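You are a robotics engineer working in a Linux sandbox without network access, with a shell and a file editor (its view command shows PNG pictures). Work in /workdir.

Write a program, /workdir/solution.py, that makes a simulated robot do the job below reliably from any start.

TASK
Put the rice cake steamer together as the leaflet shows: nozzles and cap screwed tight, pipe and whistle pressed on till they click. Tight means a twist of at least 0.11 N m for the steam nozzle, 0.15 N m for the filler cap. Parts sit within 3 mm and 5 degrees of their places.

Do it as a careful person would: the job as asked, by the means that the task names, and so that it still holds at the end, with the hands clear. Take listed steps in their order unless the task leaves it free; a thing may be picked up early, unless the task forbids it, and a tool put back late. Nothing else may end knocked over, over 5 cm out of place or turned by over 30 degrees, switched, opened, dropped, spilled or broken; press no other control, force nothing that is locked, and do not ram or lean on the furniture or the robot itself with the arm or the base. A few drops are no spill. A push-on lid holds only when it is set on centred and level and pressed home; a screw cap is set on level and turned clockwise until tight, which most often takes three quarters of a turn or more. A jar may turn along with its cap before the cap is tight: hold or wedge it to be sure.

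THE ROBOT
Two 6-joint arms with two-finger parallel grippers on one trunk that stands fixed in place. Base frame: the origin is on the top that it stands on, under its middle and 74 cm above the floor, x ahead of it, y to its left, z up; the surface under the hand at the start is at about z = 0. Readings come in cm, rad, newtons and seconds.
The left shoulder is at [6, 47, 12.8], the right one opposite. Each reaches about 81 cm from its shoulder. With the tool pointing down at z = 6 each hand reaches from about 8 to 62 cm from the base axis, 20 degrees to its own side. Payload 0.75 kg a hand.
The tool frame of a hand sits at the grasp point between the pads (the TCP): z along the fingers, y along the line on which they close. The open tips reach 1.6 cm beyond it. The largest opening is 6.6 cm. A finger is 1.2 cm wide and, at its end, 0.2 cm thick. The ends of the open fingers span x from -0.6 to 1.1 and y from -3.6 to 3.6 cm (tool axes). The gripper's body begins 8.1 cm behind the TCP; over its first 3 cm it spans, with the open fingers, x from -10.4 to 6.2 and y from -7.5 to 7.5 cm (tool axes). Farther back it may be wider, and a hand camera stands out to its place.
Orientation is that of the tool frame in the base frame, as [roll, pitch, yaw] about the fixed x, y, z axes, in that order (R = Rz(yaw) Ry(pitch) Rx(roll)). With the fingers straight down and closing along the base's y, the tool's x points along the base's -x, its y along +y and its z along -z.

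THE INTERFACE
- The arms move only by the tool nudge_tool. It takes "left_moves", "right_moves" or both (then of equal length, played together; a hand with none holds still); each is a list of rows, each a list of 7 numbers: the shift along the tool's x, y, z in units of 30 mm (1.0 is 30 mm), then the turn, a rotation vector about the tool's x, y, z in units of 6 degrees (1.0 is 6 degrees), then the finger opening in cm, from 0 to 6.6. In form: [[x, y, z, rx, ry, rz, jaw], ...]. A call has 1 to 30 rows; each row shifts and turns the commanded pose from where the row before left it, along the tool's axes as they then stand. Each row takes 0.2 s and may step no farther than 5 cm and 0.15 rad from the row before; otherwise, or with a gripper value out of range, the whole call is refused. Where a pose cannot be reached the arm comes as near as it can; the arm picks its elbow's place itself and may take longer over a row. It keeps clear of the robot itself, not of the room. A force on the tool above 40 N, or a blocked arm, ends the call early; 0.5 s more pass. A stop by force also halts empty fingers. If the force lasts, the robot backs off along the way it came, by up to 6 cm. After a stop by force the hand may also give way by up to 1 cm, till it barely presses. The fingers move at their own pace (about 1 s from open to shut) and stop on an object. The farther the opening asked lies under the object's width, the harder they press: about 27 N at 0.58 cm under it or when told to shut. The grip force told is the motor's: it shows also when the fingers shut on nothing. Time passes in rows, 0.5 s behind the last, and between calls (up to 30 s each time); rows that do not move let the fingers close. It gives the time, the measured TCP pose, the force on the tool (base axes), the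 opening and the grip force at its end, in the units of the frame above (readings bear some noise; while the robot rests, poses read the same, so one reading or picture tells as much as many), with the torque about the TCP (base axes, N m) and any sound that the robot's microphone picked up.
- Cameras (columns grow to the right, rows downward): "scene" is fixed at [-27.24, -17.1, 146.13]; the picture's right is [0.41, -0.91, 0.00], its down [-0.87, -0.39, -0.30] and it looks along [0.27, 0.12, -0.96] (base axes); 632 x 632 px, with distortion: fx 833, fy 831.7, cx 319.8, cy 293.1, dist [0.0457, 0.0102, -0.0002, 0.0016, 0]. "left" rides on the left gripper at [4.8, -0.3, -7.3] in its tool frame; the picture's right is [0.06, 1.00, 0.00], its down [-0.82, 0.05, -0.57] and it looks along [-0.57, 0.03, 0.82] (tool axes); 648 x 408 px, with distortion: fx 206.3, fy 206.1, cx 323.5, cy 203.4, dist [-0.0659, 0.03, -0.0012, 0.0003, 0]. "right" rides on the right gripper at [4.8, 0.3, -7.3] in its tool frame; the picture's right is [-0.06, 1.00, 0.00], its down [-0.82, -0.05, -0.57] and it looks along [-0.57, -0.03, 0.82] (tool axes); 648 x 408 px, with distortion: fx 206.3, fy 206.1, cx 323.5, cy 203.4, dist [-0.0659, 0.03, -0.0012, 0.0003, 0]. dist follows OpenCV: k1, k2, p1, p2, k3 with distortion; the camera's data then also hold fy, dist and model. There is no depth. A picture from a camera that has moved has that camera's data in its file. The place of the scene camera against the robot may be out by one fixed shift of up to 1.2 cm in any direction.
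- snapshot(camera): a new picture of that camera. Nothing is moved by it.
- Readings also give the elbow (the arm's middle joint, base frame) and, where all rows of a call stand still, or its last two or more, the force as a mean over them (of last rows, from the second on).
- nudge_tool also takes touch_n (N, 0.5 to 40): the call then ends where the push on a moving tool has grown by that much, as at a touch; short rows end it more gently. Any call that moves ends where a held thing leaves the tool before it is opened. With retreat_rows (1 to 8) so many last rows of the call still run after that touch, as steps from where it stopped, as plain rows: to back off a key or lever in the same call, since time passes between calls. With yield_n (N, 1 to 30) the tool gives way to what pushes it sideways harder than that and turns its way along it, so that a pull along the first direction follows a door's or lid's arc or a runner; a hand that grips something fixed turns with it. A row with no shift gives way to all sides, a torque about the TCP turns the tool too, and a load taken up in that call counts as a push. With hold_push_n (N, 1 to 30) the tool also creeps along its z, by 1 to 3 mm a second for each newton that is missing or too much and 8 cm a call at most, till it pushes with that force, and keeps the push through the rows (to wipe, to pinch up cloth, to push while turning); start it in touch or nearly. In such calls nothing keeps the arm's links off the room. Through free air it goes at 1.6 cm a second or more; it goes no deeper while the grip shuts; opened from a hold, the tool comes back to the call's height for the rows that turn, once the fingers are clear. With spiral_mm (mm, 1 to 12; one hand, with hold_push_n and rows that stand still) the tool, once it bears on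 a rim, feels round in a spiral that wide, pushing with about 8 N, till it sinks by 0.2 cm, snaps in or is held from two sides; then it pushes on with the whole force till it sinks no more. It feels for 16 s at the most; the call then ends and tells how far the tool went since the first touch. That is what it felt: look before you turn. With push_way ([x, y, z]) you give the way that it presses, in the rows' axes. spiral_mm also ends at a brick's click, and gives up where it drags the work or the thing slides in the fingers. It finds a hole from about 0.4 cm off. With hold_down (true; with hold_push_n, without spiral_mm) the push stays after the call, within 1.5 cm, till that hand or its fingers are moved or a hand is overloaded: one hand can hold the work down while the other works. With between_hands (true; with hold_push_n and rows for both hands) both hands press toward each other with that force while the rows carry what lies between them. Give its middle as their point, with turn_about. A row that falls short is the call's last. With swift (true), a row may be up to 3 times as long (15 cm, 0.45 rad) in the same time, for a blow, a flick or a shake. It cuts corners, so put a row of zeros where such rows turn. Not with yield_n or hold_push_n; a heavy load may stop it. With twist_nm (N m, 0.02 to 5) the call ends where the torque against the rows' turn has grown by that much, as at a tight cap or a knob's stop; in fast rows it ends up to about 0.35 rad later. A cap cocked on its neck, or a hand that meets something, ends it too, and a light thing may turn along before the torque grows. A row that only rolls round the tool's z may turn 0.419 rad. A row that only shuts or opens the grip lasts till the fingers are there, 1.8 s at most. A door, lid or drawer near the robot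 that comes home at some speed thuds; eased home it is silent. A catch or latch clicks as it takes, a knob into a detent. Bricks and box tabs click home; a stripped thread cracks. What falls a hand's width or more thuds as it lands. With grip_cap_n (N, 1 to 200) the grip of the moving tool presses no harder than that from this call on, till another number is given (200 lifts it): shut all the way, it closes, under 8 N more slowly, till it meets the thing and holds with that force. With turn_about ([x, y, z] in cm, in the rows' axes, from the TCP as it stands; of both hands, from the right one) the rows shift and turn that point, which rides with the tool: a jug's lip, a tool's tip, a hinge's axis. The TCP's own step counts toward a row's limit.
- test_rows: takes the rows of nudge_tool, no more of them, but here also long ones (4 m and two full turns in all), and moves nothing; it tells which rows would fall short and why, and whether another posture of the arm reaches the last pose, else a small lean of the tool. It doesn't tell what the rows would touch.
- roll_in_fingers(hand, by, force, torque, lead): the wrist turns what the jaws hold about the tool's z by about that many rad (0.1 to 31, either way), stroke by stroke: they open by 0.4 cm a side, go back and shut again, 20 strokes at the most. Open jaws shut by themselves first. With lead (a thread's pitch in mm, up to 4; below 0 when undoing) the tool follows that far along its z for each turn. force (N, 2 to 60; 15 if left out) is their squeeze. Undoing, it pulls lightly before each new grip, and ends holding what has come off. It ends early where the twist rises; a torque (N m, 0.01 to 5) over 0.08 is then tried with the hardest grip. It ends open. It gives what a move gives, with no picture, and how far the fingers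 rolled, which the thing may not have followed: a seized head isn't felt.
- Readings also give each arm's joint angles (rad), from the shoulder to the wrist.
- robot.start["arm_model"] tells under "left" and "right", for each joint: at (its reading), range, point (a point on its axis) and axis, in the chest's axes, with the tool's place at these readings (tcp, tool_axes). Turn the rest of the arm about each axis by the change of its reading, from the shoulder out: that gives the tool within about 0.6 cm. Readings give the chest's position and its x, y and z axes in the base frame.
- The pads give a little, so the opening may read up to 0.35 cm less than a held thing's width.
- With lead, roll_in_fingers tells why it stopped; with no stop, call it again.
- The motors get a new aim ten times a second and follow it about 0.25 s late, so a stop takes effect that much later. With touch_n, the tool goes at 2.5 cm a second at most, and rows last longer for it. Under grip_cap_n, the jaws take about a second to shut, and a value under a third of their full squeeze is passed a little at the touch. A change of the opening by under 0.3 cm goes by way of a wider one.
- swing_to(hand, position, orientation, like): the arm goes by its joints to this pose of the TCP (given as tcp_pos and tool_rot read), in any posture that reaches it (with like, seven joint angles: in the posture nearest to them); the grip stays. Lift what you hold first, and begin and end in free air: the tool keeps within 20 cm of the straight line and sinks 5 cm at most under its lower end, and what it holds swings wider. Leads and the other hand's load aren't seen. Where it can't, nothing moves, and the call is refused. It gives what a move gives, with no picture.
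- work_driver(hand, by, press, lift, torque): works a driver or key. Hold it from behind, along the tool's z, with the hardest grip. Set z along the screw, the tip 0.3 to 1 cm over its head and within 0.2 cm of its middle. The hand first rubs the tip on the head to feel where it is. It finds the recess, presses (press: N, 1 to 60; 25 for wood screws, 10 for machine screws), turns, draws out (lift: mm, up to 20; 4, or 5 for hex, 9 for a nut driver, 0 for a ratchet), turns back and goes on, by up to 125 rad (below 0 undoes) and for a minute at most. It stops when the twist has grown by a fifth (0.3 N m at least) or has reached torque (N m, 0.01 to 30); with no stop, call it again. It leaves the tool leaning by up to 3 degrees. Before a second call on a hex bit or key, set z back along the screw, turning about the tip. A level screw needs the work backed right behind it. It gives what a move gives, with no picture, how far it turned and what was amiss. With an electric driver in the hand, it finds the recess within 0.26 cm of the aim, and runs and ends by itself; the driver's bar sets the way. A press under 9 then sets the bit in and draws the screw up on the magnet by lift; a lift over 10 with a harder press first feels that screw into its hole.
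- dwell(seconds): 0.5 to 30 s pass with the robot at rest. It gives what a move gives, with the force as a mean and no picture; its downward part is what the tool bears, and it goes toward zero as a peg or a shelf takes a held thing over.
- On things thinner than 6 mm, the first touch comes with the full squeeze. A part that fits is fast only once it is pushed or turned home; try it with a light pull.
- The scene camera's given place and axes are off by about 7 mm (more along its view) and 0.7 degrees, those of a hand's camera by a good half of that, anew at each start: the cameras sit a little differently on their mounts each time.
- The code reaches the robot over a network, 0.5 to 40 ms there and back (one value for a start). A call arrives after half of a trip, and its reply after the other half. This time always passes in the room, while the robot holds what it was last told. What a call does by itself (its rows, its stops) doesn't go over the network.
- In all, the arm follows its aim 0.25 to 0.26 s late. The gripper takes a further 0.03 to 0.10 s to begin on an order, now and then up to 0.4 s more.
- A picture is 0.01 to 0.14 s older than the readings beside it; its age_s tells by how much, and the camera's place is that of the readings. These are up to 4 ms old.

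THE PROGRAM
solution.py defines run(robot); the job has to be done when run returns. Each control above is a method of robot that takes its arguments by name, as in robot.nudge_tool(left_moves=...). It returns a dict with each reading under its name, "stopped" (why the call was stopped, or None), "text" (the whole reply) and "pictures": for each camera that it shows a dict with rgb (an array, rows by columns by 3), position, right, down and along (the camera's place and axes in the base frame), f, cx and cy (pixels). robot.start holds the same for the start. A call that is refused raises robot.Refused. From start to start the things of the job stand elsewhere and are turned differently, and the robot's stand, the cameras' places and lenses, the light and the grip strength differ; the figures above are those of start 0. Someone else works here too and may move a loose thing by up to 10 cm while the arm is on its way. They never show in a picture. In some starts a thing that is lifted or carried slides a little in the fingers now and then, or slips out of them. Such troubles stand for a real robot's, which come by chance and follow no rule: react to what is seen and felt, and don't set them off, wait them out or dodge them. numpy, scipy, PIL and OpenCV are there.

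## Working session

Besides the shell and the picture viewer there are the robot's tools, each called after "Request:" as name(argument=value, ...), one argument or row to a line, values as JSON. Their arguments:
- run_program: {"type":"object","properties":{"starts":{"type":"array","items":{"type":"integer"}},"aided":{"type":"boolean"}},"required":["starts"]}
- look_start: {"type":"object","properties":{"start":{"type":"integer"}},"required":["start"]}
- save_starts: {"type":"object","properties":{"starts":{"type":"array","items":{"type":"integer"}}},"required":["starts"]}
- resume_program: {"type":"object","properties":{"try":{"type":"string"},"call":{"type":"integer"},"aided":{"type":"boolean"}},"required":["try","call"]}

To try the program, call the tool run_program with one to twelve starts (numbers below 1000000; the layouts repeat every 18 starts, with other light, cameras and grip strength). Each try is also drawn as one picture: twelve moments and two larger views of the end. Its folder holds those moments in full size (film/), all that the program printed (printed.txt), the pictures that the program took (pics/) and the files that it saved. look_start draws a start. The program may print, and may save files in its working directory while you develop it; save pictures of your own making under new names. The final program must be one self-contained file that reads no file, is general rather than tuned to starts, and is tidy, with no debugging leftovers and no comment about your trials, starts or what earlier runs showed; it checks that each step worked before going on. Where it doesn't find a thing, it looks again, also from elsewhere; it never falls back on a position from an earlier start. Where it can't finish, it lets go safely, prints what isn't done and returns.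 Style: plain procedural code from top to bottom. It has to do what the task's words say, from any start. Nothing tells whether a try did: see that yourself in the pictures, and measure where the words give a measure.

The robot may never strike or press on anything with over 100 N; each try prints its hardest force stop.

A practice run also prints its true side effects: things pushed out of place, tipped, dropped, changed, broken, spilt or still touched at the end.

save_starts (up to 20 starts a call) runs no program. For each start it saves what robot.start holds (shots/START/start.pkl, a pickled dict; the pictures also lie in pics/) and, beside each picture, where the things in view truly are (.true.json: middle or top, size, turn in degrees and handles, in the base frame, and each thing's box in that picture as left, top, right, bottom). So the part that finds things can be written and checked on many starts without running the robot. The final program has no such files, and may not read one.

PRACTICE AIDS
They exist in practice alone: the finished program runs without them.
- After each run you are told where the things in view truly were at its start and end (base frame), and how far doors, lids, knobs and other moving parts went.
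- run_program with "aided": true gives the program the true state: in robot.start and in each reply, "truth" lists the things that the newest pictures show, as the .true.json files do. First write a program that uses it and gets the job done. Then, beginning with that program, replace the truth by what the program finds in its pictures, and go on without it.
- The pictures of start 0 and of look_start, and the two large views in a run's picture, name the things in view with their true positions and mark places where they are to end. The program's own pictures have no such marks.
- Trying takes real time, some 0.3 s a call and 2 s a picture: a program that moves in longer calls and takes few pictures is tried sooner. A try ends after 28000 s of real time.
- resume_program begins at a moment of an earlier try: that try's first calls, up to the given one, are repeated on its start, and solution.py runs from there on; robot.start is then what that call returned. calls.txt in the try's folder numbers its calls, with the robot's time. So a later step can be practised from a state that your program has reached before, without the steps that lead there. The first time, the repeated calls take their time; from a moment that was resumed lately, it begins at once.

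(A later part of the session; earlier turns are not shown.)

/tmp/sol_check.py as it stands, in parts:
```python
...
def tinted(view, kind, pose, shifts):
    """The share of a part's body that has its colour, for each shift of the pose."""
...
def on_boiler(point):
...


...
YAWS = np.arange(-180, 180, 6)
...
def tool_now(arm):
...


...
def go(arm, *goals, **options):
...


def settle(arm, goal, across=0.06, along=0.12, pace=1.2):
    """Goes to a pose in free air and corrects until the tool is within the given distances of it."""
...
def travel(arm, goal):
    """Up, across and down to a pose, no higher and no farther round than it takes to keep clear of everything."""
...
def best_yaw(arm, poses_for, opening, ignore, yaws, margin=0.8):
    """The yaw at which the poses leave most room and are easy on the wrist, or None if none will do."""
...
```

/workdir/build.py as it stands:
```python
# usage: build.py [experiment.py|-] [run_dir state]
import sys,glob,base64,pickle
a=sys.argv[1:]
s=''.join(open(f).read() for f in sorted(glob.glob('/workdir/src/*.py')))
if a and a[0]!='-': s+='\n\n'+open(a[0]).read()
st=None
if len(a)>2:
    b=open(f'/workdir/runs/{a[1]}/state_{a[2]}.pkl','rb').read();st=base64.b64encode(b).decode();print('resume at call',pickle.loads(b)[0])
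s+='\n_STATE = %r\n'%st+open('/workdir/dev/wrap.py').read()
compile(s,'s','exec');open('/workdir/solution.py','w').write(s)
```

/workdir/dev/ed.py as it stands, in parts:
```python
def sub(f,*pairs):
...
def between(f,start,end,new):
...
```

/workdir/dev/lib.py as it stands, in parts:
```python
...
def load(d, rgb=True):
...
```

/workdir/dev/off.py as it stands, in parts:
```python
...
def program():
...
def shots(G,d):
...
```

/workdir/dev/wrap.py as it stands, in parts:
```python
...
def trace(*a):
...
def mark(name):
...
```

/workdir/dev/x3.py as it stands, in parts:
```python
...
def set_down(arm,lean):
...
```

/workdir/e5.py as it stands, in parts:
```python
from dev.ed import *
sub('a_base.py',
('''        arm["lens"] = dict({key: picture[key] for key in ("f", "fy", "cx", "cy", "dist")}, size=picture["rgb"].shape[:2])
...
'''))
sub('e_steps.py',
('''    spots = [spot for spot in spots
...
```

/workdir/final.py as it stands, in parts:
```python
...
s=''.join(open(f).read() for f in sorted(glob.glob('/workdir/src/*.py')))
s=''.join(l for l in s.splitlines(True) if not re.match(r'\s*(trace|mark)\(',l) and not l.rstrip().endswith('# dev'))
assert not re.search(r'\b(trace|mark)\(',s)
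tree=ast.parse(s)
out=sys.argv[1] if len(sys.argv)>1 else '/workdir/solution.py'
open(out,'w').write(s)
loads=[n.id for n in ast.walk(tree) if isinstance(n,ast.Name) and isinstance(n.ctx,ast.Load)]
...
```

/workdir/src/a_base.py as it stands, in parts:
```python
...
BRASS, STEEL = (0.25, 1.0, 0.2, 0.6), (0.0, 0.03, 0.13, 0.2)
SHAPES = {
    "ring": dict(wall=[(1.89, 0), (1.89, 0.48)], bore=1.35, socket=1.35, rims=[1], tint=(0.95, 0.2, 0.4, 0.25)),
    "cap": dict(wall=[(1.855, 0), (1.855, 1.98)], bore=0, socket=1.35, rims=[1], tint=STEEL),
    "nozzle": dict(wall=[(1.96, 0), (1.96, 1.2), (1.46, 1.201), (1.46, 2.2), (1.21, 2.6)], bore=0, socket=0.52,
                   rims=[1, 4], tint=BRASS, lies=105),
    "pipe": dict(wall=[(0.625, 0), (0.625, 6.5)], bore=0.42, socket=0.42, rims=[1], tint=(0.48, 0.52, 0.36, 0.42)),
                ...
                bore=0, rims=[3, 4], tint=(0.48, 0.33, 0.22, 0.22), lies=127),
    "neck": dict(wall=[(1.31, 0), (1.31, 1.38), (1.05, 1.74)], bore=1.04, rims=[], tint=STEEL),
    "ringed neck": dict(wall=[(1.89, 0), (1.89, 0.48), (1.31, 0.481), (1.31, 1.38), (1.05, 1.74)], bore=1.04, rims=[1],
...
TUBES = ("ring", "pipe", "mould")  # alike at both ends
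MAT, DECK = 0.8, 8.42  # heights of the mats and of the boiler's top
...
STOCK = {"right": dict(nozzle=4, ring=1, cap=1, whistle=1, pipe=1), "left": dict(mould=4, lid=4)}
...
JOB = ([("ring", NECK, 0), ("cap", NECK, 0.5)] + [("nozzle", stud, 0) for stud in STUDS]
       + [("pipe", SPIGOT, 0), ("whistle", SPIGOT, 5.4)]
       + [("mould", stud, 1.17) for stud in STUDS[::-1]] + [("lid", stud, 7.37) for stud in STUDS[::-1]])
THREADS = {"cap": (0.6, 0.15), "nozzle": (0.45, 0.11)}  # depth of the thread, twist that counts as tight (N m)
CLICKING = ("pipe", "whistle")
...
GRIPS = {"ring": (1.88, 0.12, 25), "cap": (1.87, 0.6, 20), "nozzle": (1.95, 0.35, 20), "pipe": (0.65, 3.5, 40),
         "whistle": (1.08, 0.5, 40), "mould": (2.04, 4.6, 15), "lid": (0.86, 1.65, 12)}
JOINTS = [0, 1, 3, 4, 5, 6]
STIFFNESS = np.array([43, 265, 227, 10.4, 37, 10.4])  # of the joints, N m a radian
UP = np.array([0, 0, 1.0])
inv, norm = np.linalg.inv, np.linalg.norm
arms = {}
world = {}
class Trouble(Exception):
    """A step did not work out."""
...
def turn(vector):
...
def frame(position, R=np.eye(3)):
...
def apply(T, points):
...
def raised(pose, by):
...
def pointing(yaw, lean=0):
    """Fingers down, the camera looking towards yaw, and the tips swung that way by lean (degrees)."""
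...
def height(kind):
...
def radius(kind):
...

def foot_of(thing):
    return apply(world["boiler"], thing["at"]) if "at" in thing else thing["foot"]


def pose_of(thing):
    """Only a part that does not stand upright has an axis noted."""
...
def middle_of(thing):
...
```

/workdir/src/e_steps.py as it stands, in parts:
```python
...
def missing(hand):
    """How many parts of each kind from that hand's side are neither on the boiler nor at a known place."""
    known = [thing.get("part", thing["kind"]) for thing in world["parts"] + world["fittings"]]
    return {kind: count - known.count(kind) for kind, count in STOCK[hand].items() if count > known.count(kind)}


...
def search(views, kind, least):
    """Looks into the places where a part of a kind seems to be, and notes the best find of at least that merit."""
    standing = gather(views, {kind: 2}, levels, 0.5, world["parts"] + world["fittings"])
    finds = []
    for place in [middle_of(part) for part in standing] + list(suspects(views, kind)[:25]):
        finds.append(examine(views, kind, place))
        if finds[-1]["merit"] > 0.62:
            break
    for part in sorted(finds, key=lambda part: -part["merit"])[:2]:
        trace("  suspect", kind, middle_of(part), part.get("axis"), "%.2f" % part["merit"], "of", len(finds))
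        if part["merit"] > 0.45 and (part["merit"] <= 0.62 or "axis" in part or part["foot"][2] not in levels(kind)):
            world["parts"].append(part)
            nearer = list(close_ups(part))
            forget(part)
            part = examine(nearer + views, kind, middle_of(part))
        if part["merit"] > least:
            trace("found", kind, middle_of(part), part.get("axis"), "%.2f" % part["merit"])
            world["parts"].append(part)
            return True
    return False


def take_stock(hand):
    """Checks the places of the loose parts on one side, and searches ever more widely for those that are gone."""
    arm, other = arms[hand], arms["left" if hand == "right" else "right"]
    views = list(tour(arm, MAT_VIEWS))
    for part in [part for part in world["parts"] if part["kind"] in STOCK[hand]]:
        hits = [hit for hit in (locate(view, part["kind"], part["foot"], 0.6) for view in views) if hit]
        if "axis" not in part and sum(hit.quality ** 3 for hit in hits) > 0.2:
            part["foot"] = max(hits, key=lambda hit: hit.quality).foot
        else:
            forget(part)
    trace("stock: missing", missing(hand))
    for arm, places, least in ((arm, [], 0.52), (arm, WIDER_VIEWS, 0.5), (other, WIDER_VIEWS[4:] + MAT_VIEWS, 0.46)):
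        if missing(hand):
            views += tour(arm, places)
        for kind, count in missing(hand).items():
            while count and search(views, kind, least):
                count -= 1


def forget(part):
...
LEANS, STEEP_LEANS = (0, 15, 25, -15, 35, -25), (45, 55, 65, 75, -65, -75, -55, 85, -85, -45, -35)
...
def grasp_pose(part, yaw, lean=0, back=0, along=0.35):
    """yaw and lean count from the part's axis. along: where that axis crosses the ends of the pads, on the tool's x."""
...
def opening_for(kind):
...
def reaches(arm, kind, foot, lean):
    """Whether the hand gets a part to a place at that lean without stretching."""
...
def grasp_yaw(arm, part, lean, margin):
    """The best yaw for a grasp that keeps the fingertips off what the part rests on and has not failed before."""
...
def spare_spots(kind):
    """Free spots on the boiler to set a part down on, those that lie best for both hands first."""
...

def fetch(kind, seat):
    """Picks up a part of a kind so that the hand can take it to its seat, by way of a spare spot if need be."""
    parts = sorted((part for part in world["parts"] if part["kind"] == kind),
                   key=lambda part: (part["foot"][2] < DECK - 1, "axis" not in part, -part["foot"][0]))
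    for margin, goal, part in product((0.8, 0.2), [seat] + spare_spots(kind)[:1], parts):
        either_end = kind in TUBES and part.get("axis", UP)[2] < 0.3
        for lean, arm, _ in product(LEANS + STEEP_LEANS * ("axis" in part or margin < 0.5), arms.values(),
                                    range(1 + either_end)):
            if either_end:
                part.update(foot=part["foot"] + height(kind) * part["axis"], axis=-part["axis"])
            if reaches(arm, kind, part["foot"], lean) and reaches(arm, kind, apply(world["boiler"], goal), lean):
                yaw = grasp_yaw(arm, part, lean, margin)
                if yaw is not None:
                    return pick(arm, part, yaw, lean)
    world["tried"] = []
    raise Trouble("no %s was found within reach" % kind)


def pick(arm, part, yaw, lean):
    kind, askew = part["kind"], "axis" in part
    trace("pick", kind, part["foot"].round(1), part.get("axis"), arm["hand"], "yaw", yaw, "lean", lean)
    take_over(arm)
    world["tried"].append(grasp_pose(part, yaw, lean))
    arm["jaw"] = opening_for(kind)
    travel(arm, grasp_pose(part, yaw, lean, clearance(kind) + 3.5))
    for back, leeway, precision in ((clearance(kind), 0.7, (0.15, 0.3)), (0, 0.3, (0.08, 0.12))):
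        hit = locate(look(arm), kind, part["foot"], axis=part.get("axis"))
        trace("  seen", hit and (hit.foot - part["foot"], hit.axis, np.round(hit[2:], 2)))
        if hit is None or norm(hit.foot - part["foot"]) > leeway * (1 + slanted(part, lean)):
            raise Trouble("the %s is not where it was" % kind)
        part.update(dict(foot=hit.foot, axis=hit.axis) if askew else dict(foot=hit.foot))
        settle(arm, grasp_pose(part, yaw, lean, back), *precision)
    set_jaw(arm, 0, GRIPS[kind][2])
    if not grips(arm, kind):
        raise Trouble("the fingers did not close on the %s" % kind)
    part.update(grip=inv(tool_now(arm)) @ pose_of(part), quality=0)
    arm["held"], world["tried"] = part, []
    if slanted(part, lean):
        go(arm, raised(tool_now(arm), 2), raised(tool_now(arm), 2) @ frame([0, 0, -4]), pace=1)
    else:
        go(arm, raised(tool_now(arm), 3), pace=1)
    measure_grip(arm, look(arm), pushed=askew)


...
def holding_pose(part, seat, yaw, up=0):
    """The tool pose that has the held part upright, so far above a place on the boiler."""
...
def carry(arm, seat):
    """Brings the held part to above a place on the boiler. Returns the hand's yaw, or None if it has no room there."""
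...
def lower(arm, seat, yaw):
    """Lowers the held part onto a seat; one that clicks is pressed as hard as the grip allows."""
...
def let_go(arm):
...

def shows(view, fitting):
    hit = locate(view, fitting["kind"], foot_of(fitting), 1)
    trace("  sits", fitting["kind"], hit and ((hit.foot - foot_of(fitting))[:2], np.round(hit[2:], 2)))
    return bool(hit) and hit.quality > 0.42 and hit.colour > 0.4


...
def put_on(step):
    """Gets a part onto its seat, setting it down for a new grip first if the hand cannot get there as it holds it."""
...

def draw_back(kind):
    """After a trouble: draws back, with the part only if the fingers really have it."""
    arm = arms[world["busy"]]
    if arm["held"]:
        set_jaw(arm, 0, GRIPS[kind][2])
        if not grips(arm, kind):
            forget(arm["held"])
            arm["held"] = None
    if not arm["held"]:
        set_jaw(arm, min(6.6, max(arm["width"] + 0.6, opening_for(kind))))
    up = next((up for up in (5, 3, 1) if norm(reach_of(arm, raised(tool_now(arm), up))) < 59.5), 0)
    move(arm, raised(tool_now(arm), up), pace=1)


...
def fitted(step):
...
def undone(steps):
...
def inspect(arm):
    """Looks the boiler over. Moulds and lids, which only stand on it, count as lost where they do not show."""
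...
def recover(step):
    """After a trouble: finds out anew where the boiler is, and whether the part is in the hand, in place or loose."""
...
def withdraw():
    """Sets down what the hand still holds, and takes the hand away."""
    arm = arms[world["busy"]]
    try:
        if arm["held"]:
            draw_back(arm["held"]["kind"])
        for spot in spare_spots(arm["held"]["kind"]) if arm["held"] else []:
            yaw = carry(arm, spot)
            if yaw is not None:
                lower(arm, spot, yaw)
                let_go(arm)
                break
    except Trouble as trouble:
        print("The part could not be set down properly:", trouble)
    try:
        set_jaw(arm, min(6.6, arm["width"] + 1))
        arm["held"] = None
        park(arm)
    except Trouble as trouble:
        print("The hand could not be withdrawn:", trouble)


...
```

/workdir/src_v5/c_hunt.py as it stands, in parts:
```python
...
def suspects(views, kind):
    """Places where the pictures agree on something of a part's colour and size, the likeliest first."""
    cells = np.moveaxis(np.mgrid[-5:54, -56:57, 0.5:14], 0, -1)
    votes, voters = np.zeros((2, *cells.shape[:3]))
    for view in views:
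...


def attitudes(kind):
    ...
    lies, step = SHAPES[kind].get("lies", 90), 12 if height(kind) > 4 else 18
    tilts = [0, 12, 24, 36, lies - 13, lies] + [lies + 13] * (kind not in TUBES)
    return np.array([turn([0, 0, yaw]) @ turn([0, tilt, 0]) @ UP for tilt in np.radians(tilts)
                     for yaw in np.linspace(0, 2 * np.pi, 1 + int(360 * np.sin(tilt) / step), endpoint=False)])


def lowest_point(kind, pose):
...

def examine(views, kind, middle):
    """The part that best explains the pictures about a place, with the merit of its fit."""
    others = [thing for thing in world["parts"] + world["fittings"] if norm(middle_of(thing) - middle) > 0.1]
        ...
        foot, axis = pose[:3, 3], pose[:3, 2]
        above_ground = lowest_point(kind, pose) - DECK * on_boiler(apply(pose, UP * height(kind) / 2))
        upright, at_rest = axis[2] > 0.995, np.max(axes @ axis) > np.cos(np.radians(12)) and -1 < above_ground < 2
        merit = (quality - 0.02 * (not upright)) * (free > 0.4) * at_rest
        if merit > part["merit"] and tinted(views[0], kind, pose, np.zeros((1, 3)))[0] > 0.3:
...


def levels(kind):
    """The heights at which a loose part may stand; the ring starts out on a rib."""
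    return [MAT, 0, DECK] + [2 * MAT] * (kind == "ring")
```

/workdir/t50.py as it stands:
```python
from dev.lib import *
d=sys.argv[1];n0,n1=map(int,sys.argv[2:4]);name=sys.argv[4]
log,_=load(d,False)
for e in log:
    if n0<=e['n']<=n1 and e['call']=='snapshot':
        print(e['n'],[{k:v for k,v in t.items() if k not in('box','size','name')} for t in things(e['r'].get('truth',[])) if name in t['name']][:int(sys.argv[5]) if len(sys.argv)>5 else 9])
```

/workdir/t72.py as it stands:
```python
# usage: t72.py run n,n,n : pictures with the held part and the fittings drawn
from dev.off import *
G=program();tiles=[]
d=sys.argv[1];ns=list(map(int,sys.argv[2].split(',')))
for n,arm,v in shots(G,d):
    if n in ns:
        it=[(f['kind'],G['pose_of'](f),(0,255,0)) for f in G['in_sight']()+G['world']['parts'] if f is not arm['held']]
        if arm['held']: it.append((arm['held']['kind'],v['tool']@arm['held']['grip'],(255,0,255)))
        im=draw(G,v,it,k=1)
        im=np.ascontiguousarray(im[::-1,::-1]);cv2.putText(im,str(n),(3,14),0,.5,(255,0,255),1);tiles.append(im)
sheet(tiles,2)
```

```bash
cd /workdir
cat > t81.py <<'EOF'
# ring colour share in the pictures of the 'sits' check
from dev.off import *
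import glob,re
G=program()
for f in sorted(glob.glob('runs/03[78]*/trace.txt')):
    d=f.split('/')[1]
    ns=[int(l[:4]) for l in open(f) if 'sits ringed neck (' in l]
    for n,arm,v in shots(G,d):
        if n>max(ns+[0]): break
        if n in ns:
            fit=dict(kind='ringed neck',at=np.r_[G['NECK'],G['DECK']])
            h=G['locate'](v,'ringed neck',G['foot_of'](fit),1)
            print(d,n,h and (round(h.quality,2),round(float(G['tinted'](v,'ring',G['frame'](h.foot),np.zeros((1,3)))[0]),2)))
EOF
python3 t81.py; grep -l "DROP cap" runs/036*/trace.txt; grep -H "found cap\|suspect cap" runs/036*/trace.txt | cut -c1-130 | head -20
```

```text
037_start49 91 (np.float64(0.75), 0.67)
037_start54 79 (np.float64(0.64), 0.84)
037_start55 89 (np.float64(0.71), 0.84)
037_start56 76 (np.float64(0.61), 0.71)
037_start57 95 (np.float64(0.59), 0.81)
037_start58 88 (np.float64(0.64), 0.77)
037_start59 109 (np.float64(0.61), 0.72)
037_start60 81 (np.float64(0.58), 0.73)
037_start61 88 (np.float64(0.68), 0.76)
037_start62 94 (np.float64(0.52), 0.75)
037_start63 92 (np.float64(0.71), 0.84)
037_start64 96 (np.float64(0.61), 0.7)
038_start65 92 (np.float64(0.71), 0.9)
038_start66 117 (np.float64(0.69), 0.71)
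038_start67 88 (np.float64(0.6), 0.76)
038_start68 79 (np.float64(0.67), 0.7)
038_start69 98 (np.float64(0.5), 0.19)
038_start70 76 (np.float64(0.61), 0.78)
038_start71 75 (np.float64(0.67), 0.7)
038_start72 79 (np.float64(0.66), 0.79)
038_start73 90 (np.float64(0.53), 0.8)
038_start74 99 (np.float64(0.63), 0.77)
038_start75 94 (np.float64(0.54), 0.69)
038_start76 111 (np.float64(0.62), 0.77)
runs/036_start48/trace.txt
runs/036_start51/trace.txt
runs/036_start48/trace.txt: 208   suspect cap [ 18.84 -29.8    1.79] None 0.64 of 1
runs/036_start48/trace.txt: 208 found cap [ 18.84 -29.8    1.79] None 0.64
runs/036_start51/trace.txt: 137   suspect cap [ 16.13 -15.73   1.44] [0.01 0.3  0.96] 0.63 of 1
runs/036_start51/trace.txt: 149 found cap [ 16.13 -15.73   1.51] [0.01 0.29 0.96] 0.59
```

```bash
cd /workdir; awk '$1>=140 && $1<=300' runs/036_start48/trace.txt | grep -v "boiler" | cut -c1-150 | head -40; python3 t50.py 036_start48 200 215 cap | head -3; cat dev/drop.py | head -20
```

```text
 160 pick cap [ 13.3 -33.6   0.8] None right yaw -66 lean 25
 163   seen (array([-0.03, -0.05,  0.  ]), array([0., 0., 1.]), array([0.54, 1.  , 1.  ]))
 166   seen (array([-0.  , -0.06,  0.  ]), array([0., 0., 1.]), array([0.51, 1.  , 0.76]))
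 171   grip [ 0.03  0.03 -0.03] [0.2 0.1] q 0.53 w 3.68
 172 DROP cap row 7 of 26
 174   grip [ 0.02 -0.06  0.01] [-1.1 -0.2] q 0.20 w 5.16
 174 TROUBLE the cap does not sit in the fingers
 181   sits cap None
 184   sits cap None
 187   sits cap None
 190   sits cap (array([ 0.25, -0.28]), array([0.3, 1. , 0.8]))
 193   sits cap (array([-0.3, -0.1]), array([0.34, 1.  , 0.7 ]))
 208 stock: missing {'cap': 1}
 208   suspect cap [ 18.84 -29.8    1.79] None 0.64 of 1
 208 found cap [ 18.84 -29.8    1.79] None 0.64
 208 == mark s1
 209 pick cap [ 18.8 -29.8   0.8] None right yaw 108 lean 15
 211   seen (array([-0.03, -0.02,  0.  ]), array([0., 0., 1.]), array([0.57, 1.  , 0.99]))
 213   seen (array([-0.02, -0.01,  0.  ]), array([0., 0., 1.]), array([0.55, 1.  , 0.98]))
 217   grip [ 0.1  -0.04 -0.04] [-0.4  0.1] q 0.60 w 3.62
 220   grip [ 0.04 -0.01 -0.03] [-0.3  0. ] q 0.58 w 3.62
 223   grip [ 0.   -0.01 -0.01] [-0.   0.1] q 0.61 w 3.62
 224   dip [0.02 0.05 1.07] [0.08 0.06 0.68] entry 0.64 
 227   grip [-0.   -0.01 -0.  ] [-0.1 -0.1] q 0.56 w 3.62
 227   spiral [-0.19  0.35  0.66] 
 230   grip [ 0. -0. -0.] [-0.1 -0.1] q 0.59 w 3.62
 231   dip [-0.05  0.    1.14] [-0.07  0.01  0.69] entry 0.64 
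 234   grip [ 0.03  0.03 -0.05] [-0.1 -0.2] q 0.60 w 3.62
 234   spiral [ 0.45 -0.59  0.7 ] 
 238   grip [-0.03 -0.02  0.04] [ 0.2 -0. ] q 0.58 w 3.62
 239   dip [0.03 0.   1.02] [ 0.03 -0.    0.69] entry 0.64 
 242   grip [ 0.01 -0.01 -0.01] [-0.2 -0. ] q 0.58 w 3.60
 242   spiral [-0.05  0.26  0.68] 
 246   grip [-0.01  0.02  0.02] [-0.1 -0.3] q 0.61 w 3.60
 246 TROUBLE the cap does not go on
 248 == mark s1
 251   grip [ 0.02  0.01 -0.02] [-0.2 -0.1] q 0.61 w 3.60
 254   grip [-0.02 -0.    0.03] [ 0.2 -0. ] q 0.62 w 3.60
 255   dip [0.05 0.02 1.24] [0.05 0.07 0.67] entry 0.64 
 258   grip [ 0.   -0.01 -0.02] [-0.2  0. ] q 0.57 w 3.60
202 [{'centre': [17.1, -30.2, 1.8], 'yaw': -25.0, 'tilt': 180, 'foot_top_z': [0.8, 2.8]}]
205 [{'centre': [17.1, -30.2, 1.8], 'yaw': -25.0, 'tilt': 180, 'foot_top_z': [0.8, 2.8]}]
208 [{'centre': [17.1, -30.2, 1.8], 'yaw': -25.0, 'tilt': 180, 'foot_top_z': [0.8, 2.8]}]
_rng = np.random.default_rng()
_drop = {}
_call0 = call
def call(control, **arguments):
    "dev only: opens the jaws part of the way through a carry"
    if control == "nudge_tool" and _drop.get("rows") is not None:
        for key in ("left_moves", "right_moves"):
            if key in arguments:
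                arm, rows = arms[key[:-6]], arguments[key]
                k = _drop["rows"] = min(_drop["rows"], max(len(rows) - 4, 0))
                arm["jaw"] = min(6.6, arm["width"] + 1.5)
                arguments[key] = [r[:6] + [float(arm["jaw"])] if i >= k else r for i, r in enumerate(rows)]
                trace("DROP", arm["held"]["kind"], "row", k, "of", len(rows))
                _drop["rows"] = None
    return _call0(control, **arguments)
```

```bash
cd /workdir; cat > e6.py <<'EOF'
from dev.ed import *
sub('a_base.py',
('''    "neck": dict(wall''','''    "upturned cap": dict(wall=[(1.855, 0), (1.855, 1.98)], bore=1.35, rims=[1], tint=STEEL),
    "upturned nozzle": dict(wall=[(1.21, 0), (1.46, 0.4), (1.46, 1.399), (1.96, 1.4), (1.96, 2.6)], bore=0.52,
                            rims=[3, 4], tint=BRASS),
    "neck": dict(wall'''),
('''"lid": (0.86, 1.65, 12)}
''','''"lid": (0.86, 1.65, 12),
         "upturned cap": (1.87, 0.4, 20), "upturned nozzle": (1.95, 1.2, 20)}
'''))
sub('c_hunt.py',
('np.mgrid[-5:54, -56:57, 0.5:14]','np.mgrid[-5:54, -56:57, 0.5:20]'),
('''    tilts = [0, 12, 24, 36, lies - 13, lies] + [lies + 13] * (kind not in TUBES)
''','''    tilts = [0] if "upturned" in kind else [0, 12, 24, 36, lies - 13, lies] + [lies + 13] * (kind not in TUBES)
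'''),
('''def examine(views, kind, middle):
''','''def rests(kind, pose):
    """Whether a part at that pose lies on the table, on the boiler or on something that stands on the boiler."""
    middle = apply(pose, UP * height(kind) / 2)
    ground = DECK * on_boiler(middle)
    tops = [fitting["at"][2] + height(fitting["kind"]) for fitting in world["fittings"]
            if norm((foot_of(fitting) - middle)[:2]) < radius(fitting["kind"])]
    return ground - 1 < lowest_point(kind, pose) < max([ground + 2] + [top + 0.3 for top in tops])


def examine(views, kind, middle):
'''),
('''        above_ground = lowest_point(kind, pose) - DECK * on_boiler(apply(pose, UP * height(kind) / 2))
        upright, at_rest = axis[2] > 0.995, np.max(axes @ axis) > np.cos(np.radians(12)) and -1 < above_ground < 2
''','''        upright, at_rest = axis[2] > 0.995, np.max(axes @ axis) > np.cos(np.radians(12)) and rests(kind, pose)
'''),
('''def levels(kind):
''','''def make_out(views, kind, middle):
    """Like examine, but the part may also stand on its head. That shows more edges, so it wins where they fit."""
    part = examine(views, kind, middle)
    if "upturned " + kind in SHAPES:
        other = dict(examine(views, "upturned " + kind, middle), part=kind)
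        if other["merit"] > max(part["merit"] - 0.04, 0.5):
            return other
    return part


def levels(kind):
'''))
sub('e_steps.py',
('finds.append(examine(views, kind, place))','finds.append(make_out(views, kind, place))'),
('part = examine(nearer + views, kind, middle_of(part))','part = make_out(nearer + views, kind, middle_of(part))'),
('trace("  suspect", kind,','trace("  suspect", part["kind"],'),
('trace("found", kind,','trace("found", part["kind"],'),
('''    for part in [part for part in world["parts"] if part["kind"] in STOCK[hand]]:
''','''    for part in [part for part in world["parts"] if part.get("part", part["kind"]) in STOCK[hand]]:
'''),
('''    parts = sorted((part for part in world["parts"] if part["kind"] == kind),
''','''    for part in [part for part in world["parts"] if part["kind"] == "upturned " + kind]:
        topple(part)
        take_stock("right")
    parts = sorted((part for part in world["parts"] if part["kind"] == kind),
'''),
('''def pick(arm, part, yaw, lean):
''','''def topple(part):
    """Lays a part that stands on its head on its side, from where it can be picked up the right way round."""
    kind, middle = part["kind"], middle_of(part)

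    def laying_pose(yaw, lean):
        swing = frame(middle, turn(pointing(yaw) @ [0, np.radians(80) * np.sign(lean), 0])) @ frame(-middle)
        rise = part["foot"][2] + 0.05 - lowest_point(kind, swing @ pose_of(part))
        return raised(swing @ grasp_pose(part, yaw, lean), rise)

    for lean, arm in product((35, -35, 45, -45, 25, -25), arms.values()):
        yaw = best_yaw(arm, lambda yaw: [raised(pose, up) for up in (4, 0)
                                         for pose in (grasp_pose(part, yaw, lean), laying_pose(yaw, lean))],
                       opening_for(kind), [part], YAWS)
        if yaw is not None:
            pick(arm, part, yaw, lean)
            go(arm, raised(laying_pose(yaw, lean), 3), pace=1)
            go(arm, laying_pose(yaw, lean), pace=0.5)
            let_go(arm)
            return forget(part)
    raise Trouble("the hand has no room at the %s" % kind)


def pick(arm, part, yaw, lean):
'''),
('''    return bool(hit) and hit.quality > 0.42 and hit.colour > 0.4
''','''    return (bool(hit) and hit.quality > 0.42 and norm(hit.foot - foot_of(fitting)) < 0.45
            and tinted(view, fitting["part"], frame(hit.foot), np.zeros((1, 3)))[0] > 0.4)
'''),
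('''def shows(view, fitting):
''','''def set_down(arm):
    """Stands the held part on a free spot of the boiler."""
    part = arm["held"]
    for spot in spare_spots(part["kind"]):
        yaw = best_yaw(arm, lambda yaw: [holding_pose(part, spot, yaw, up) for up in (3, 0)], arm["width"] + 1, [], YAWS)
        if yaw is not None:
            travel(arm, holding_pose(part, spot, yaw, 3))
            go(arm, holding_pose(part, spot, yaw), pace=0.4)
            return let_go(arm)
    raise Trouble("there is no room to set the %s down" % part["kind"])


def shows(view, fitting):
'''),
('''def draw_back(kind):
    """After a trouble: draws back, with the part only if the fingers really have it."""
    arm = arms[world["busy"]]
    if arm["held"]:
        set_jaw''','''def draw_back(kind):
    """After a trouble: draws back, with the part only if the fingers really have it."""
    arm = arms[world["busy"]]
    if arm["held"]:
        arm["held"]["troubles"] += 1
        set_jaw'''),
('''    part.update(grip=inv(tool_now(arm)) @ pose_of(part), quality=0)
''','''    part.update(grip=inv(tool_now(arm)) @ pose_of(part), quality=0, troubles=0)
'''),
('''    draw_back(kind)
    if not arm["held"]:
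        inspect(arm)
''','''    draw_back(kind)
    if arm["held"] and (arm["held"]["troubles"] > 3 or arm["held"]["kind"] != kind):
        set_down(arm)
    if not arm["held"]:
        inspect(arm)
'''),
('''        for spot in spare_spots(arm["held"]["kind"]) if arm["held"] else []:
            yaw = carry(arm, spot)
            if yaw is not None:
                lower(arm, spot, yaw)
                let_go(arm)
                break
''','''        if arm["held"]:
            set_down(arm)
'''))
EOF
python3 e6.py && python3 final.py /tmp/sol_check.py
cat > mkstate.py <<'EOF'
# usage: mkstate.py run n name : the program's state as it was at the snapshot with call number n
import sys,pickle
d,n,name=sys.argv[1],int(sys.argv[2]),sys.argv[3]
log=pickle.load(open(f'runs/{d}/log.pkl','rb'))
e=[e for e in log if e['n']==n][0];assert e['state'],e['call']
a,w=pickle.loads(e['state'])
for arm in a.values():
    if arm['held']: arm['held'].setdefault('troubles',0)
pickle.dump((n,a,w),open(f'runs/{d}/state_{name}.pkl','wb'))
EOF
cat > dev/x_resume.py <<'EOF'
_CAP = 2000
def experiment(robot):
    "dev only: goes on after a drop, for the step at hand only"
    steps = [dict(part=kind, kind="ringed neck" if kind == "ring" else kind, seat=np.r_[place, DECK + level],
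                  at=np.r_[place, DECK + level], turned=0, fast=kind not in (*THREADS, *CLICKING))
             for kind, place, level in JOB]
    steps = [next((f for f in world["fittings"] if f.get("part") == s["part"] and norm(f["seat"] - s["seat"]) < 0.1), s) for s in steps]
    step = undone(steps)[0]
    for attempt in range(4):
        try:
            recover(step)
            mark("r%d" % attempt)
            if not fitted(step):
                put_on(step)
            if not step["fast"]:
                (screw if step["part"] in THREADS else press)(step)
            trace("STEP DONE")
            break
        except Trouble as t:
            trace("TROUBLE", t)
    withdraw()
EOF
python3 mkstate.py 038_start76 214 x; python3 mkstate.py 036_start48 174 x; python3 mkstate.py 038_start73 976 x; python3 mkstate.py 038_start69 85 x;  python3 mkstate.py 038_start74 604 x; python3 build.py dev/x_resume.py 038_start76 x; sed -n 212,218p runs/038_start76/calls.txt | cut -c1-120
```

```text
1595 lines; over 120: [1365]
resume at call 214
212 385.1 s test_rows
213 390.0 s nudge_tool
214 390.0 s snapshot
215 392.9 s nudge_tool
216 394.6 s nudge_tool
217 396.7 s nudge_tool
218 396.8 s test_rows
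```

Request:
resume_program(
  try="038_start76",
  call=214,
  aided=true,
)

```text
start 76: the program ran to its end; ended at 588 s after 133 calls; force stops 0; side effects: none; picture: runs/039_start76/film.png
truly, at the start (base frame, cm): boiler middle [15.0, 3.3, 5.1], turned -85.0 degrees; bamboo mould middle [28.7, 35.9, 4.3], turned 91.0 degrees; mould lid middle [28.8, 27.9, 2.4], turned 91.0 degrees; bamboo mould middle [21.3, 35.9, 4.3], turned 91.0 degrees; mould lid middle [21.4, 27.9, 2.4], turned 91.0 degrees; bamboo mould middle [13.9, 35.8, 4.3], turned 91.0 degrees; mould lid middle [14.0, 27.8, 2.4], turned 91.0 degrees; bamboo mould middle [8.3, 33.6, 4.3], turned 87.0 degrees; mould lid middle [6.6, 27.7, 2.4], turned 91.0 degrees; sealing ring middle [6.6, -30.6, 1.9], turned 98.0 degrees; steam nozzle middle [27.5, -19.6, 2.1], turned 98.0 degrees; steam nozzle middle [20.2, -20.6, 2.1], turned 98.0 degrees; steam nozzle middle [12.8, -21.7, 2.1], turned 98.0 degrees; steam nozzle middle [5.5, -22.7, 2.1], turned 98.0 degrees; filler cap middle [14.0, -29.6, 1.8], turned 98.0 degrees; whistle pipe middle [28.6, -27.5, 4.1], turned 98.0 degrees
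truly, at the end (base frame, cm): boiler middle [15.1, 3.5, 5.1], turned -85.0 degrees; bamboo mould middle [28.7, 35.9, 4.3], turned 91.0 degrees; mould lid middle [28.8, 27.9, 2.4], turned 91.0 degrees; bamboo mould middle [21.3, 35.9, 4.3], turned 91.0 degrees; mould lid middle [21.4, 27.9, 2.4], turned 91.0 degrees; bamboo mould middle [13.9, 35.8, 4.3], turned 91.0 degrees; mould lid middle [14.0, 27.8, 2.4], turned 91.0 degrees; bamboo mould middle [8.3, 33.6, 4.3], turned 87.0 degrees; mould lid middle [6.6, 27.7, 2.4], turned 91.0 degrees; sealing ring middle [18.5, 10.4, 8.7], turned -145.0 degrees; steam nozzle middle [21.3, -12.5, 1.3], turned -126.0 degrees; steam nozzle middle [20.2, -20.7, 2.1], turned 98.0 degrees; steam nozzle middle [12.9, -21.7, 2.1], turned 98.0 degrees; steam nozzle middle [5.5, -22.7, 2.1], turned 98.0 degrees; filler cap middle [18.5, 10.4, 9.9], turned 20.0 degrees; whistle pipe middle [28.6, -27.7, 4.1], turned 98.0 degrees
```

```bash
cd /workdir; grep -v "boiler\|sits" runs/039_start76/trace.txt | cut -c1-170 | head -50
```

```text
 258 stock: missing {'nozzle': 1}
 258   suspect upturned nozzle [ 21.67 -12.83   1.3 ] None 0.61 of 26
 276 found upturned nozzle [ 21.68 -12.87   1.3 ] None 0.64
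 276 == mark r0
 276 TROUBLE the hand has no room at the upturned nozzle
 299 stock: missing {}
 299 == mark r1
 299 TROUBLE the hand has no room at the upturned nozzle
 322 stock: missing {}
 322 == mark r2
 322 TROUBLE the hand has no room at the upturned nozzle
 345 stock: missing {}
 345 == mark r3
 345 TROUBLE the hand has no room at the upturned nozzle
 347 END real 280 cpu 48
```

```bash
cd /workdir; cat > e7.py <<'EOF'
from dev.ed import *
between('e_steps.py','def topple(part):','def pick(arm, part, yaw, lean):','')
between('e_steps.py','def fetch(kind, seat):','def pick(arm, part, yaw, lean):','''def leans_for(part, cramped):
    """The leans of the hand to try on a part, the handiest first. One on its head is to be swung onto its side."""
    if "upturned" in part["kind"]:
        return 35, -35, 45, -45, 25, -25
    return LEANS + STEEP_LEANS * ("axis" in part or cramped)


def fetch(kind, seat):
    """Picks up a part of a kind so that the hand can take it to its seat, by way of a spare spot if need be."""
    parts = sorted((part for part in world["parts"] if name_of(part) == kind),
                   key=lambda part: (part["foot"][2] < DECK - 1, "axis" not in part, -part["foot"][0]))
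    for margin, goal, part in product((0.8, 0.2), [seat] + spare_spots(kind)[:1], parts):
        either_end = kind in TUBES and part.get("axis", UP)[2] < 0.3
        for lean, arm, _ in product(leans_for(part, margin < 0.5), arms.values(), range(1 + either_end)):
            if either_end:
                part.update(foot=part["foot"] + height(kind) * part["axis"], axis=-part["axis"])
            if reaches(arm, kind, part["foot"], lean) and reaches(arm, kind, apply(world["boiler"], goal), lean):
                yaw = grasp_yaw(arm, part, lean, margin)
                if yaw is not None:
                    return pick(arm, part, yaw, lean)
    world["tried"] = []
    raise Trouble("no %s was found within reach" % kind)


''')
between('e_steps.py','def set_down(arm):','def shows(view, fitting):','''def set_down(arm):
    """Stands the held part on a free spot of the boiler. One that is held on its head is laid on its side,
    from where it can be picked up the right way round."""
    part = arm["held"]
    tilt = np.radians(80) * np.sign(-part["grip"][0, 2]) * ("upturned" in part["kind"])

    def pose_at(spot, yaw, up=0):
        foot = apply(world["boiler"], spot)
        pose = frame(foot, turn(pointing(yaw) @ [0, tilt, 0])) @ frame(-foot) @ holding_pose(part, spot, yaw)
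        return raised(pose, DECK + up - lowest_point(part["kind"], pose @ part["grip"]))

    for spot in spare_spots(part["kind"]):
        yaw = best_yaw(arm, lambda yaw: [pose_at(spot, yaw, 3), pose_at(spot, yaw)], arm["width"] + 1, [], YAWS)
        if yaw is not None:
            travel(arm, pose_at(spot, yaw, 3))
            settle(arm, pose_at(spot, yaw, 0.6), 0.3, 0.15)
            go(arm, pose_at(spot, yaw), pace=0.3)
            let_go(arm)
            return forget(part)
    raise Trouble("there is no room to set the %s down" % part["kind"])


''')
sub('a_base.py',('''def foot_of(thing):
''','''def name_of(thing):
    """Which of the leaflet's parts a thing is; its kind tells the shape that it shows."""
    return thing.get("part", thing["kind"])


def foot_of(thing):
'''))
sub('e_steps.py',
('''part.get("part", part["kind"]) in STOCK[hand]''','''name_of(part) in STOCK[hand]'''),
('''[thing.get("part", thing["kind"]) for thing in''','''[name_of(thing) for thing in'''),
('''        part = arm["held"]
        for goal in [seat] + spare_spots(kind):
''','''        part = arm["held"]
        if part["kind"] != kind:
            raise Trouble("the %s is upside down" % kind)
        for goal in [seat] + spare_spots(kind):
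'''),
('''def draw_back(kind):
    """After a trouble: draws back, with the part only if the fingers really have it."""
    arm = arms[world["busy"]]
    if arm["held"]:
''','''def draw_back(kind):
    """After a trouble: draws back, with the part only if the fingers really have it."""
    arm = arms[world["busy"]]
    if arm["held"]:
'''))
EOF
cat dev/ed.py; python3 e7.py && python3 final.py /tmp/sol_check.py; grep -n "^def pick\|^def fetch\|^def shows" src/e_steps.py; python3 build.py dev/x_resume.py 039_start76 r0
```

```text
def sub(f,*pairs):
    f='/workdir/src/'+f
    s=open(f).read()
    for a,b in pairs:
        assert s.count(a)==1,(f,a,s.count(a))
        s=s.replace(a,b)
    open(f,'w').write(s)
def between(f,start,end,new):
    f='/workdir/src/'+f
    s=open(f).read()
    assert s.count(start)==1,(start,s.count(start))
    i=s.index(start);j=s.index(end,i+len(start)) if end else len(s)
    open(f,'w').write(s[:i]+new+s[j:])
1593 lines; over 120: []
244:def fetch(kind, seat):
261:def pick(arm, part, yaw, lean):
498:def shows(view, fitting):
resume at call 276
```

```bash
cd /workdir; wc -l runs/039_start76/calls.txt; sed -n 275,278p runs/039_start76/calls.txt
```

```text
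347 runs/039_start76/calls.txt
275 485.2 s nudge_tool
276 485.2 s snapshot
277 492.3 s nudge_tool
278 494.5 s nudge_tool
```

Request:
resume_program(
  try="039_start76",
  call=276,
  aided=true,
)

```text
start 76: the program ran to its end; ended at 944 s after 271 calls; force stops 0; side effects: none; picture: runs/040_start76/film.png
truly, at the start (base frame, cm): boiler middle [15.0, 3.3, 5.1], turned -85.0 degrees; bamboo mould middle [28.7, 35.9, 4.3], turned 91.0 degrees; mould lid middle [28.8, 27.9, 2.4], turned 91.0 degrees; bamboo mould middle [21.3, 35.9, 4.3], turned 91.0 degrees; mould lid middle [21.4, 27.9, 2.4], turned 91.0 degrees; bamboo mould middle [13.9, 35.8, 4.3], turned 91.0 degrees; mould lid middle [14.0, 27.8, 2.4], turned 91.0 degrees; bamboo mould middle [8.3, 33.6, 4.3], turned 87.0 degrees; mould lid middle [6.6, 27.7, 2.4], turned 91.0 degrees; sealing ring middle [6.6, -30.6, 1.9], turned 98.0 degrees; steam nozzle middle [27.5, -19.6, 2.1], turned 98.0 degrees; steam nozzle middle [20.2, -20.6, 2.1], turned 98.0 degrees; steam nozzle middle [12.8, -21.7, 2.1], turned 98.0 degrees; steam nozzle middle [5.5, -22.7, 2.1], turned 98.0 degrees; filler cap middle [14.0, -29.6, 1.8], turned 98.0 degrees; whistle pipe middle [28.6, -27.5, 4.1], turned 98.0 degrees
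truly, at the end (base frame, cm): boiler middle [15.0, 3.6, 5.1], turned -86.0 degrees; bamboo mould middle [28.7, 35.9, 4.3], turned 91.0 degrees; mould lid middle [28.8, 27.9, 2.4], turned 91.0 degrees; bamboo mould middle [21.3, 35.9, 4.3], turned 91.0 degrees; mould lid middle [21.4, 27.9, 2.4], turned 91.0 degrees; bamboo mould middle [13.9, 35.8, 4.3], turned 91.0 degrees; mould lid middle [14.0, 27.8, 2.4], turned 91.0 degrees; bamboo mould middle [8.3, 33.6, 4.3], turned 87.0 degrees; mould lid middle [6.6, 27.7, 2.4], turned 91.0 degrees; steam nozzle middle [11.0, 13.3, 9.7], turned -128.0 degrees; steam nozzle middle [20.2, -20.7, 2.1], turned 98.0 degrees; steam nozzle middle [12.9, -21.7, 2.1], turned 98.0 degrees; steam nozzle middle [5.5, -22.7, 2.1], turned 98.0 degrees; filler cap middle [18.6, 10.5, 9.9], turned 19.0 degrees; whistle pipe middle [28.6, -27.7, 4.1], turned 98.0 degrees; whistle middle [21.3, -28.6, 2.2], turned 98.0 degrees
```

```bash
cd /workdir; grep -v "boiler\|sits" runs/040_start76/trace.txt | cut -c1-170 | head -70
```

```text
 299 stock: missing {}
 299 == mark r0
 300   yaw 120 room 0.5
 300 pick upturned nozzle [ 21.6 -12.9   0. ] None right yaw 120 lean 35
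 302   seen (array([0.05, 0.  , 0.  ]), array([0., 0., 1.]), array([0.65, 1.  , 0.98]))
 305   seen (array([-0.08,  0.02,  0.  ]), array([0., 0., 1.]), array([0.54, 1.  , 0.99]))
 309   grip [-0.01 -0.04 -0.07] [-0.2  0.1] q 0.60 w 3.89
 309 TROUBLE the nozzle is upside down
 312   yaw -30 room 0.8
 358 stock: missing {'nozzle': 1}
 358   suspect upturned nozzle [14.59  0.19  9.72] None 0.60 of 25
 373 found upturned nozzle [14.62  0.06  9.72] None 0.62
 373 == mark r1
 374 pick upturned nozzle [14.6  0.1  8.4] None right yaw 156 lean 35
 376   seen (array([-0.02,  0.01,  0.  ]), array([0., 0., 1.]), array([0.7 , 1.  , 0.98]))
 380   seen (array([-0.  , -0.05,  0.  ]), array([0., 0., 1.]), array([0.63, 1.  , 0.88]))
 385   grip [-0.09  0.1   0.  ] [-0.2  0.1] q 0.61 w 3.88
 385 TROUBLE the nozzle is upside down
 434 stock: missing {'nozzle': 1}
 434   suspect nozzle [18.18  3.21 10.22] [ 0.9   0.01 -0.44] 0.50 of 25
 449 found nozzle [18.19  3.28 10.16] [ 0.9   0.01 -0.43] 0.56
 449 == mark r2
 450 pick nozzle [17.   3.3 10.7] [ 0.9   0.01 -0.43] right yaw -168 lean -65
 450   travel [24.1  1.8 15.8] room 0.7 0
 452   seen (array([-0.03,  0.02,  0.06]), array([ 0.89,  0.02, -0.45]), array([0.64, 1.  , 0.86]))
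 455   seen (array([-0.01,  0.01, -0.02]), array([ 0.89,  0.02, -0.45]), array([0.62, 1.  , 0.82]))
 459   grip [-0.02  0.04 -0.03] [-0.4  0.4] q 0.62 w 3.92
 463   yaw -24 room -0.1
 463   travel [10.7 13.3 13.5] room 1.0 2
 466   grip [-0.01 -0.    0.04] [-0.3 -0. ] q 0.74 w 3.92
 471   grip [-0.02 -0.01  0.02] [0.  0.1] q 0.72 w 3.92
 472   dip [-0.04 -0.08  1.06] [ 0.03 -0.07 -0.02] entry 0.50 
 473   push 1 [ 0.02 -0.07 -0.02] 
 474   grip [-0.01  0.01 -0.01] [-0.  -0.5] q 0.72 w 3.91
 474   lowered [ 0.04 -0.06 -0.02] to -0.15 tilt 0.00 
 477   travel [ 24. -36.  26.] room 1.1 0
 488   stroke 179 [ 0.   -0.04  0.3 ] q 0.55 0.07 
 496   stroke 359 [ 0.01 -0.    0.25] q 0.55 0.04 
 502   stroke 539 [0.01 0.01 0.16] q 0.55 0.02 
 508   stroke 719 [0.02 0.02 0.07] q 0.55 0.04 
 515   stroke 898 [0.1  0.03 0.01] q 0.53 0.01 
 523   stroke 1078 [ 0.02  0.   -0.09] q 0.53 0.19 
 529   STOPPED stopped in row 3 (left hand): the torque grew by the amount asked; the commanded pose is n
 531   stroke 1083 [ 0.05  0.02 -0.09] q 0.57 -0.2 
 543   nip 5 0.33 
 545 STEP DONE
 547 END real 687 cpu 52
```

```bash
cd /workdir; cat > e8.py <<'EOF'
from dev.ed import *
sub('a_base.py',('tint=BRASS, lies=105)','tint=BRASS, lies=113)'))
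sub('e_steps.py',('''    tilt = np.radians(80) * np.sign(-part["grip"][0, 2]) * ("upturned" in part["kind"])
''','''    tilt = np.radians(180 - SHAPES[name_of(part)].get("lies", 90)) if "upturned" in part["kind"] else 0
    tilt *= np.sign(-part["grip"][0, 2])
'''))
EOF
python3 e8.py; python3 build.py dev/x_resume.py 036_start48 x
```

```text
resume at call 174
```

Request:
resume_program(
  try="036_start48",
  call=174,
  aided=true,
)

```text
start 48: the program ran to its end; ended at 282 s after 101 calls; force stops 0; side effects: none; picture: runs/041_start48/film.png
truly, at the start (base frame, cm): boiler middle [17.5, -3.3, 5.1], turned -91.0 degrees; bamboo mould middle [24.3, 31.2, 4.3], turned 86.0 degrees; mould lid middle [23.7, 23.2, 2.4], turned 86.0 degrees; bamboo mould middle [16.9, 31.7, 4.3], turned 86.0 degrees; mould lid middle [16.4, 23.7, 2.4], turned 86.0 degrees; bamboo mould middle [9.5, 32.2, 4.3], turned 86.0 degrees; mould lid middle [9.0, 24.2, 2.4], turned 86.0 degrees; bamboo mould middle [2.1, 32.6, 4.3], turned 86.0 degrees; mould lid middle [1.6, 24.7, 2.4], turned 86.0 degrees; sealing ring middle [4.1, -34.1, 1.9], turned 92.0 degrees; steam nozzle middle [26.0, -25.5, 2.1], turned 92.0 degrees; steam nozzle middle [18.6, -25.7, 2.1], turned 92.0 degrees; steam nozzle middle [11.2, -25.9, 2.1], turned 92.0 degrees; steam nozzle middle [3.8, -26.1, 2.1], turned 92.0 degrees; filler cap middle [11.5, -33.9, 1.8], turned 92.0 degrees; whistle pipe middle [26.2, -33.5, 4.1], turned 92.0 degrees
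truly, at the end (base frame, cm): boiler middle [17.5, -3.3, 5.1], turned -91.0 degrees; bamboo mould middle [24.3, 31.2, 4.3], turned 86.0 degrees; mould lid middle [23.7, 23.2, 2.4], turned 86.0 degrees; bamboo mould middle [16.9, 31.7, 4.3], turned 86.0 degrees; mould lid middle [16.4, 23.7, 2.4], turned 86.0 degrees; bamboo mould middle [9.5, 32.2, 4.3], turned 86.0 degrees; mould lid middle [9.0, 24.2, 2.4], turned 86.0 degrees; bamboo mould middle [2.1, 32.6, 4.3], turned 86.0 degrees; mould lid middle [1.6, 24.7, 2.4], turned 86.0 degrees; sealing ring middle [21.6, 3.2, 8.7], turned 156.0 degrees; steam nozzle middle [26.0, -25.5, 2.1], turned 92.0 degrees; steam nozzle middle [18.6, -25.7, 2.1], turned 92.0 degrees; steam nozzle middle [11.2, -25.9, 2.1], turned 92.0 degrees; steam nozzle middle [3.8, -26.1, 2.1], turned 92.0 degrees; filler cap middle [17.1, -30.2, 1.8], turned -25.0 degrees; whistle pipe middle [26.2, -33.5, 4.1], turned 92.0 degrees
```

```bash
cd /workdir; grep -v "boiler\|sits" runs/041_start48/trace.txt | cut -c1-170 | head -70; python3 build.py dev/x_resume.py 038_start73 x
```

```text
 196 == mark r0
 202 TROUBLE the fingers did not close on the cap
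 219 == mark r1
 225 TROUBLE the fingers did not close on the cap
 242 == mark r2
 249 TROUBLE the fingers did not close on the cap
 266 == mark r3
 273 TROUBLE the fingers did not close on the cap
 275 END real 192 cpu 15
resume at call 976
```

```bash
cd /workdir; cut -c1-170 runs/041_start48/trace.txt | head -24; python3 t72.py 041_start48 196,200
```

```text
 183   boiler ['-0.06-0.05j', '-0.05-0.02j', '-0.07+0.01j', '-0.06-0.01j', '-0.09-0.03j']
 183 boiler found again [0.06 0.02] [7, 7]
 187   sits cap (array([-0.02,  0.12]), array([0.38, 1.  , 0.75]))
 190   sits cap (array([-0.05,  0.11]), array([0.35, 1.  , 0.77]))
 193   sits cap (array([0.15, 0.24]), array([0.42, 1.  , 0.71]))
 196   sits cap (array([-0.18,  0.04]), array([0.48, 1.  , 0.75]))
 196 == mark r0
 200   boiler ['0.03+0.01j', '0.01-0.01j', '*-0.08+0.17j']
 202 TROUBLE the fingers did not close on the cap
 210   boiler ['0.02-0.04j', '-0.10-0.02j', '-0.24-0.04j', '-0.18-0.15j', '-0.14-0.12j']
 210 boiler found again [0.11 0.08] [9, 9, 9]
 213   sits cap (array([0.12, 0.1 ]), array([0.37, 1.  , 0.74]))
 216   sits cap (array([0.07, 0.09]), array([0.36, 1.  , 0.78]))
 219   sits cap (array([0.29, 0.2 ]), array([0.44, 1.  , 0.72]))
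 219 == mark r1
 223   boiler ['0.14+0.00j', '0.08-0.04j', '*0.02+0.11j']
 225 TROUBLE the fingers did not close on the cap
 233   boiler ['0.05-0.03j', '-0.08-0.03j', '-0.22-0.05j', '-0.15-0.17j', '-0.09-0.12j']
 233 boiler found again [0.08 0.08] [9, 9, 9]
 236   sits cap (array([0.08, 0.13]), array([0.34, 1.  , 0.75]))
 239   sits cap (array([0.03, 0.09]), array([0.39, 1.  , 0.75]))
 242   sits cap (array([0.24, 0.22]), array([0.43, 1.  , 0.72]))
 242 == mark r2
 246   boiler ['0.17+0.04j', '0.11+0.01j', '*0.04+0.15j']
```

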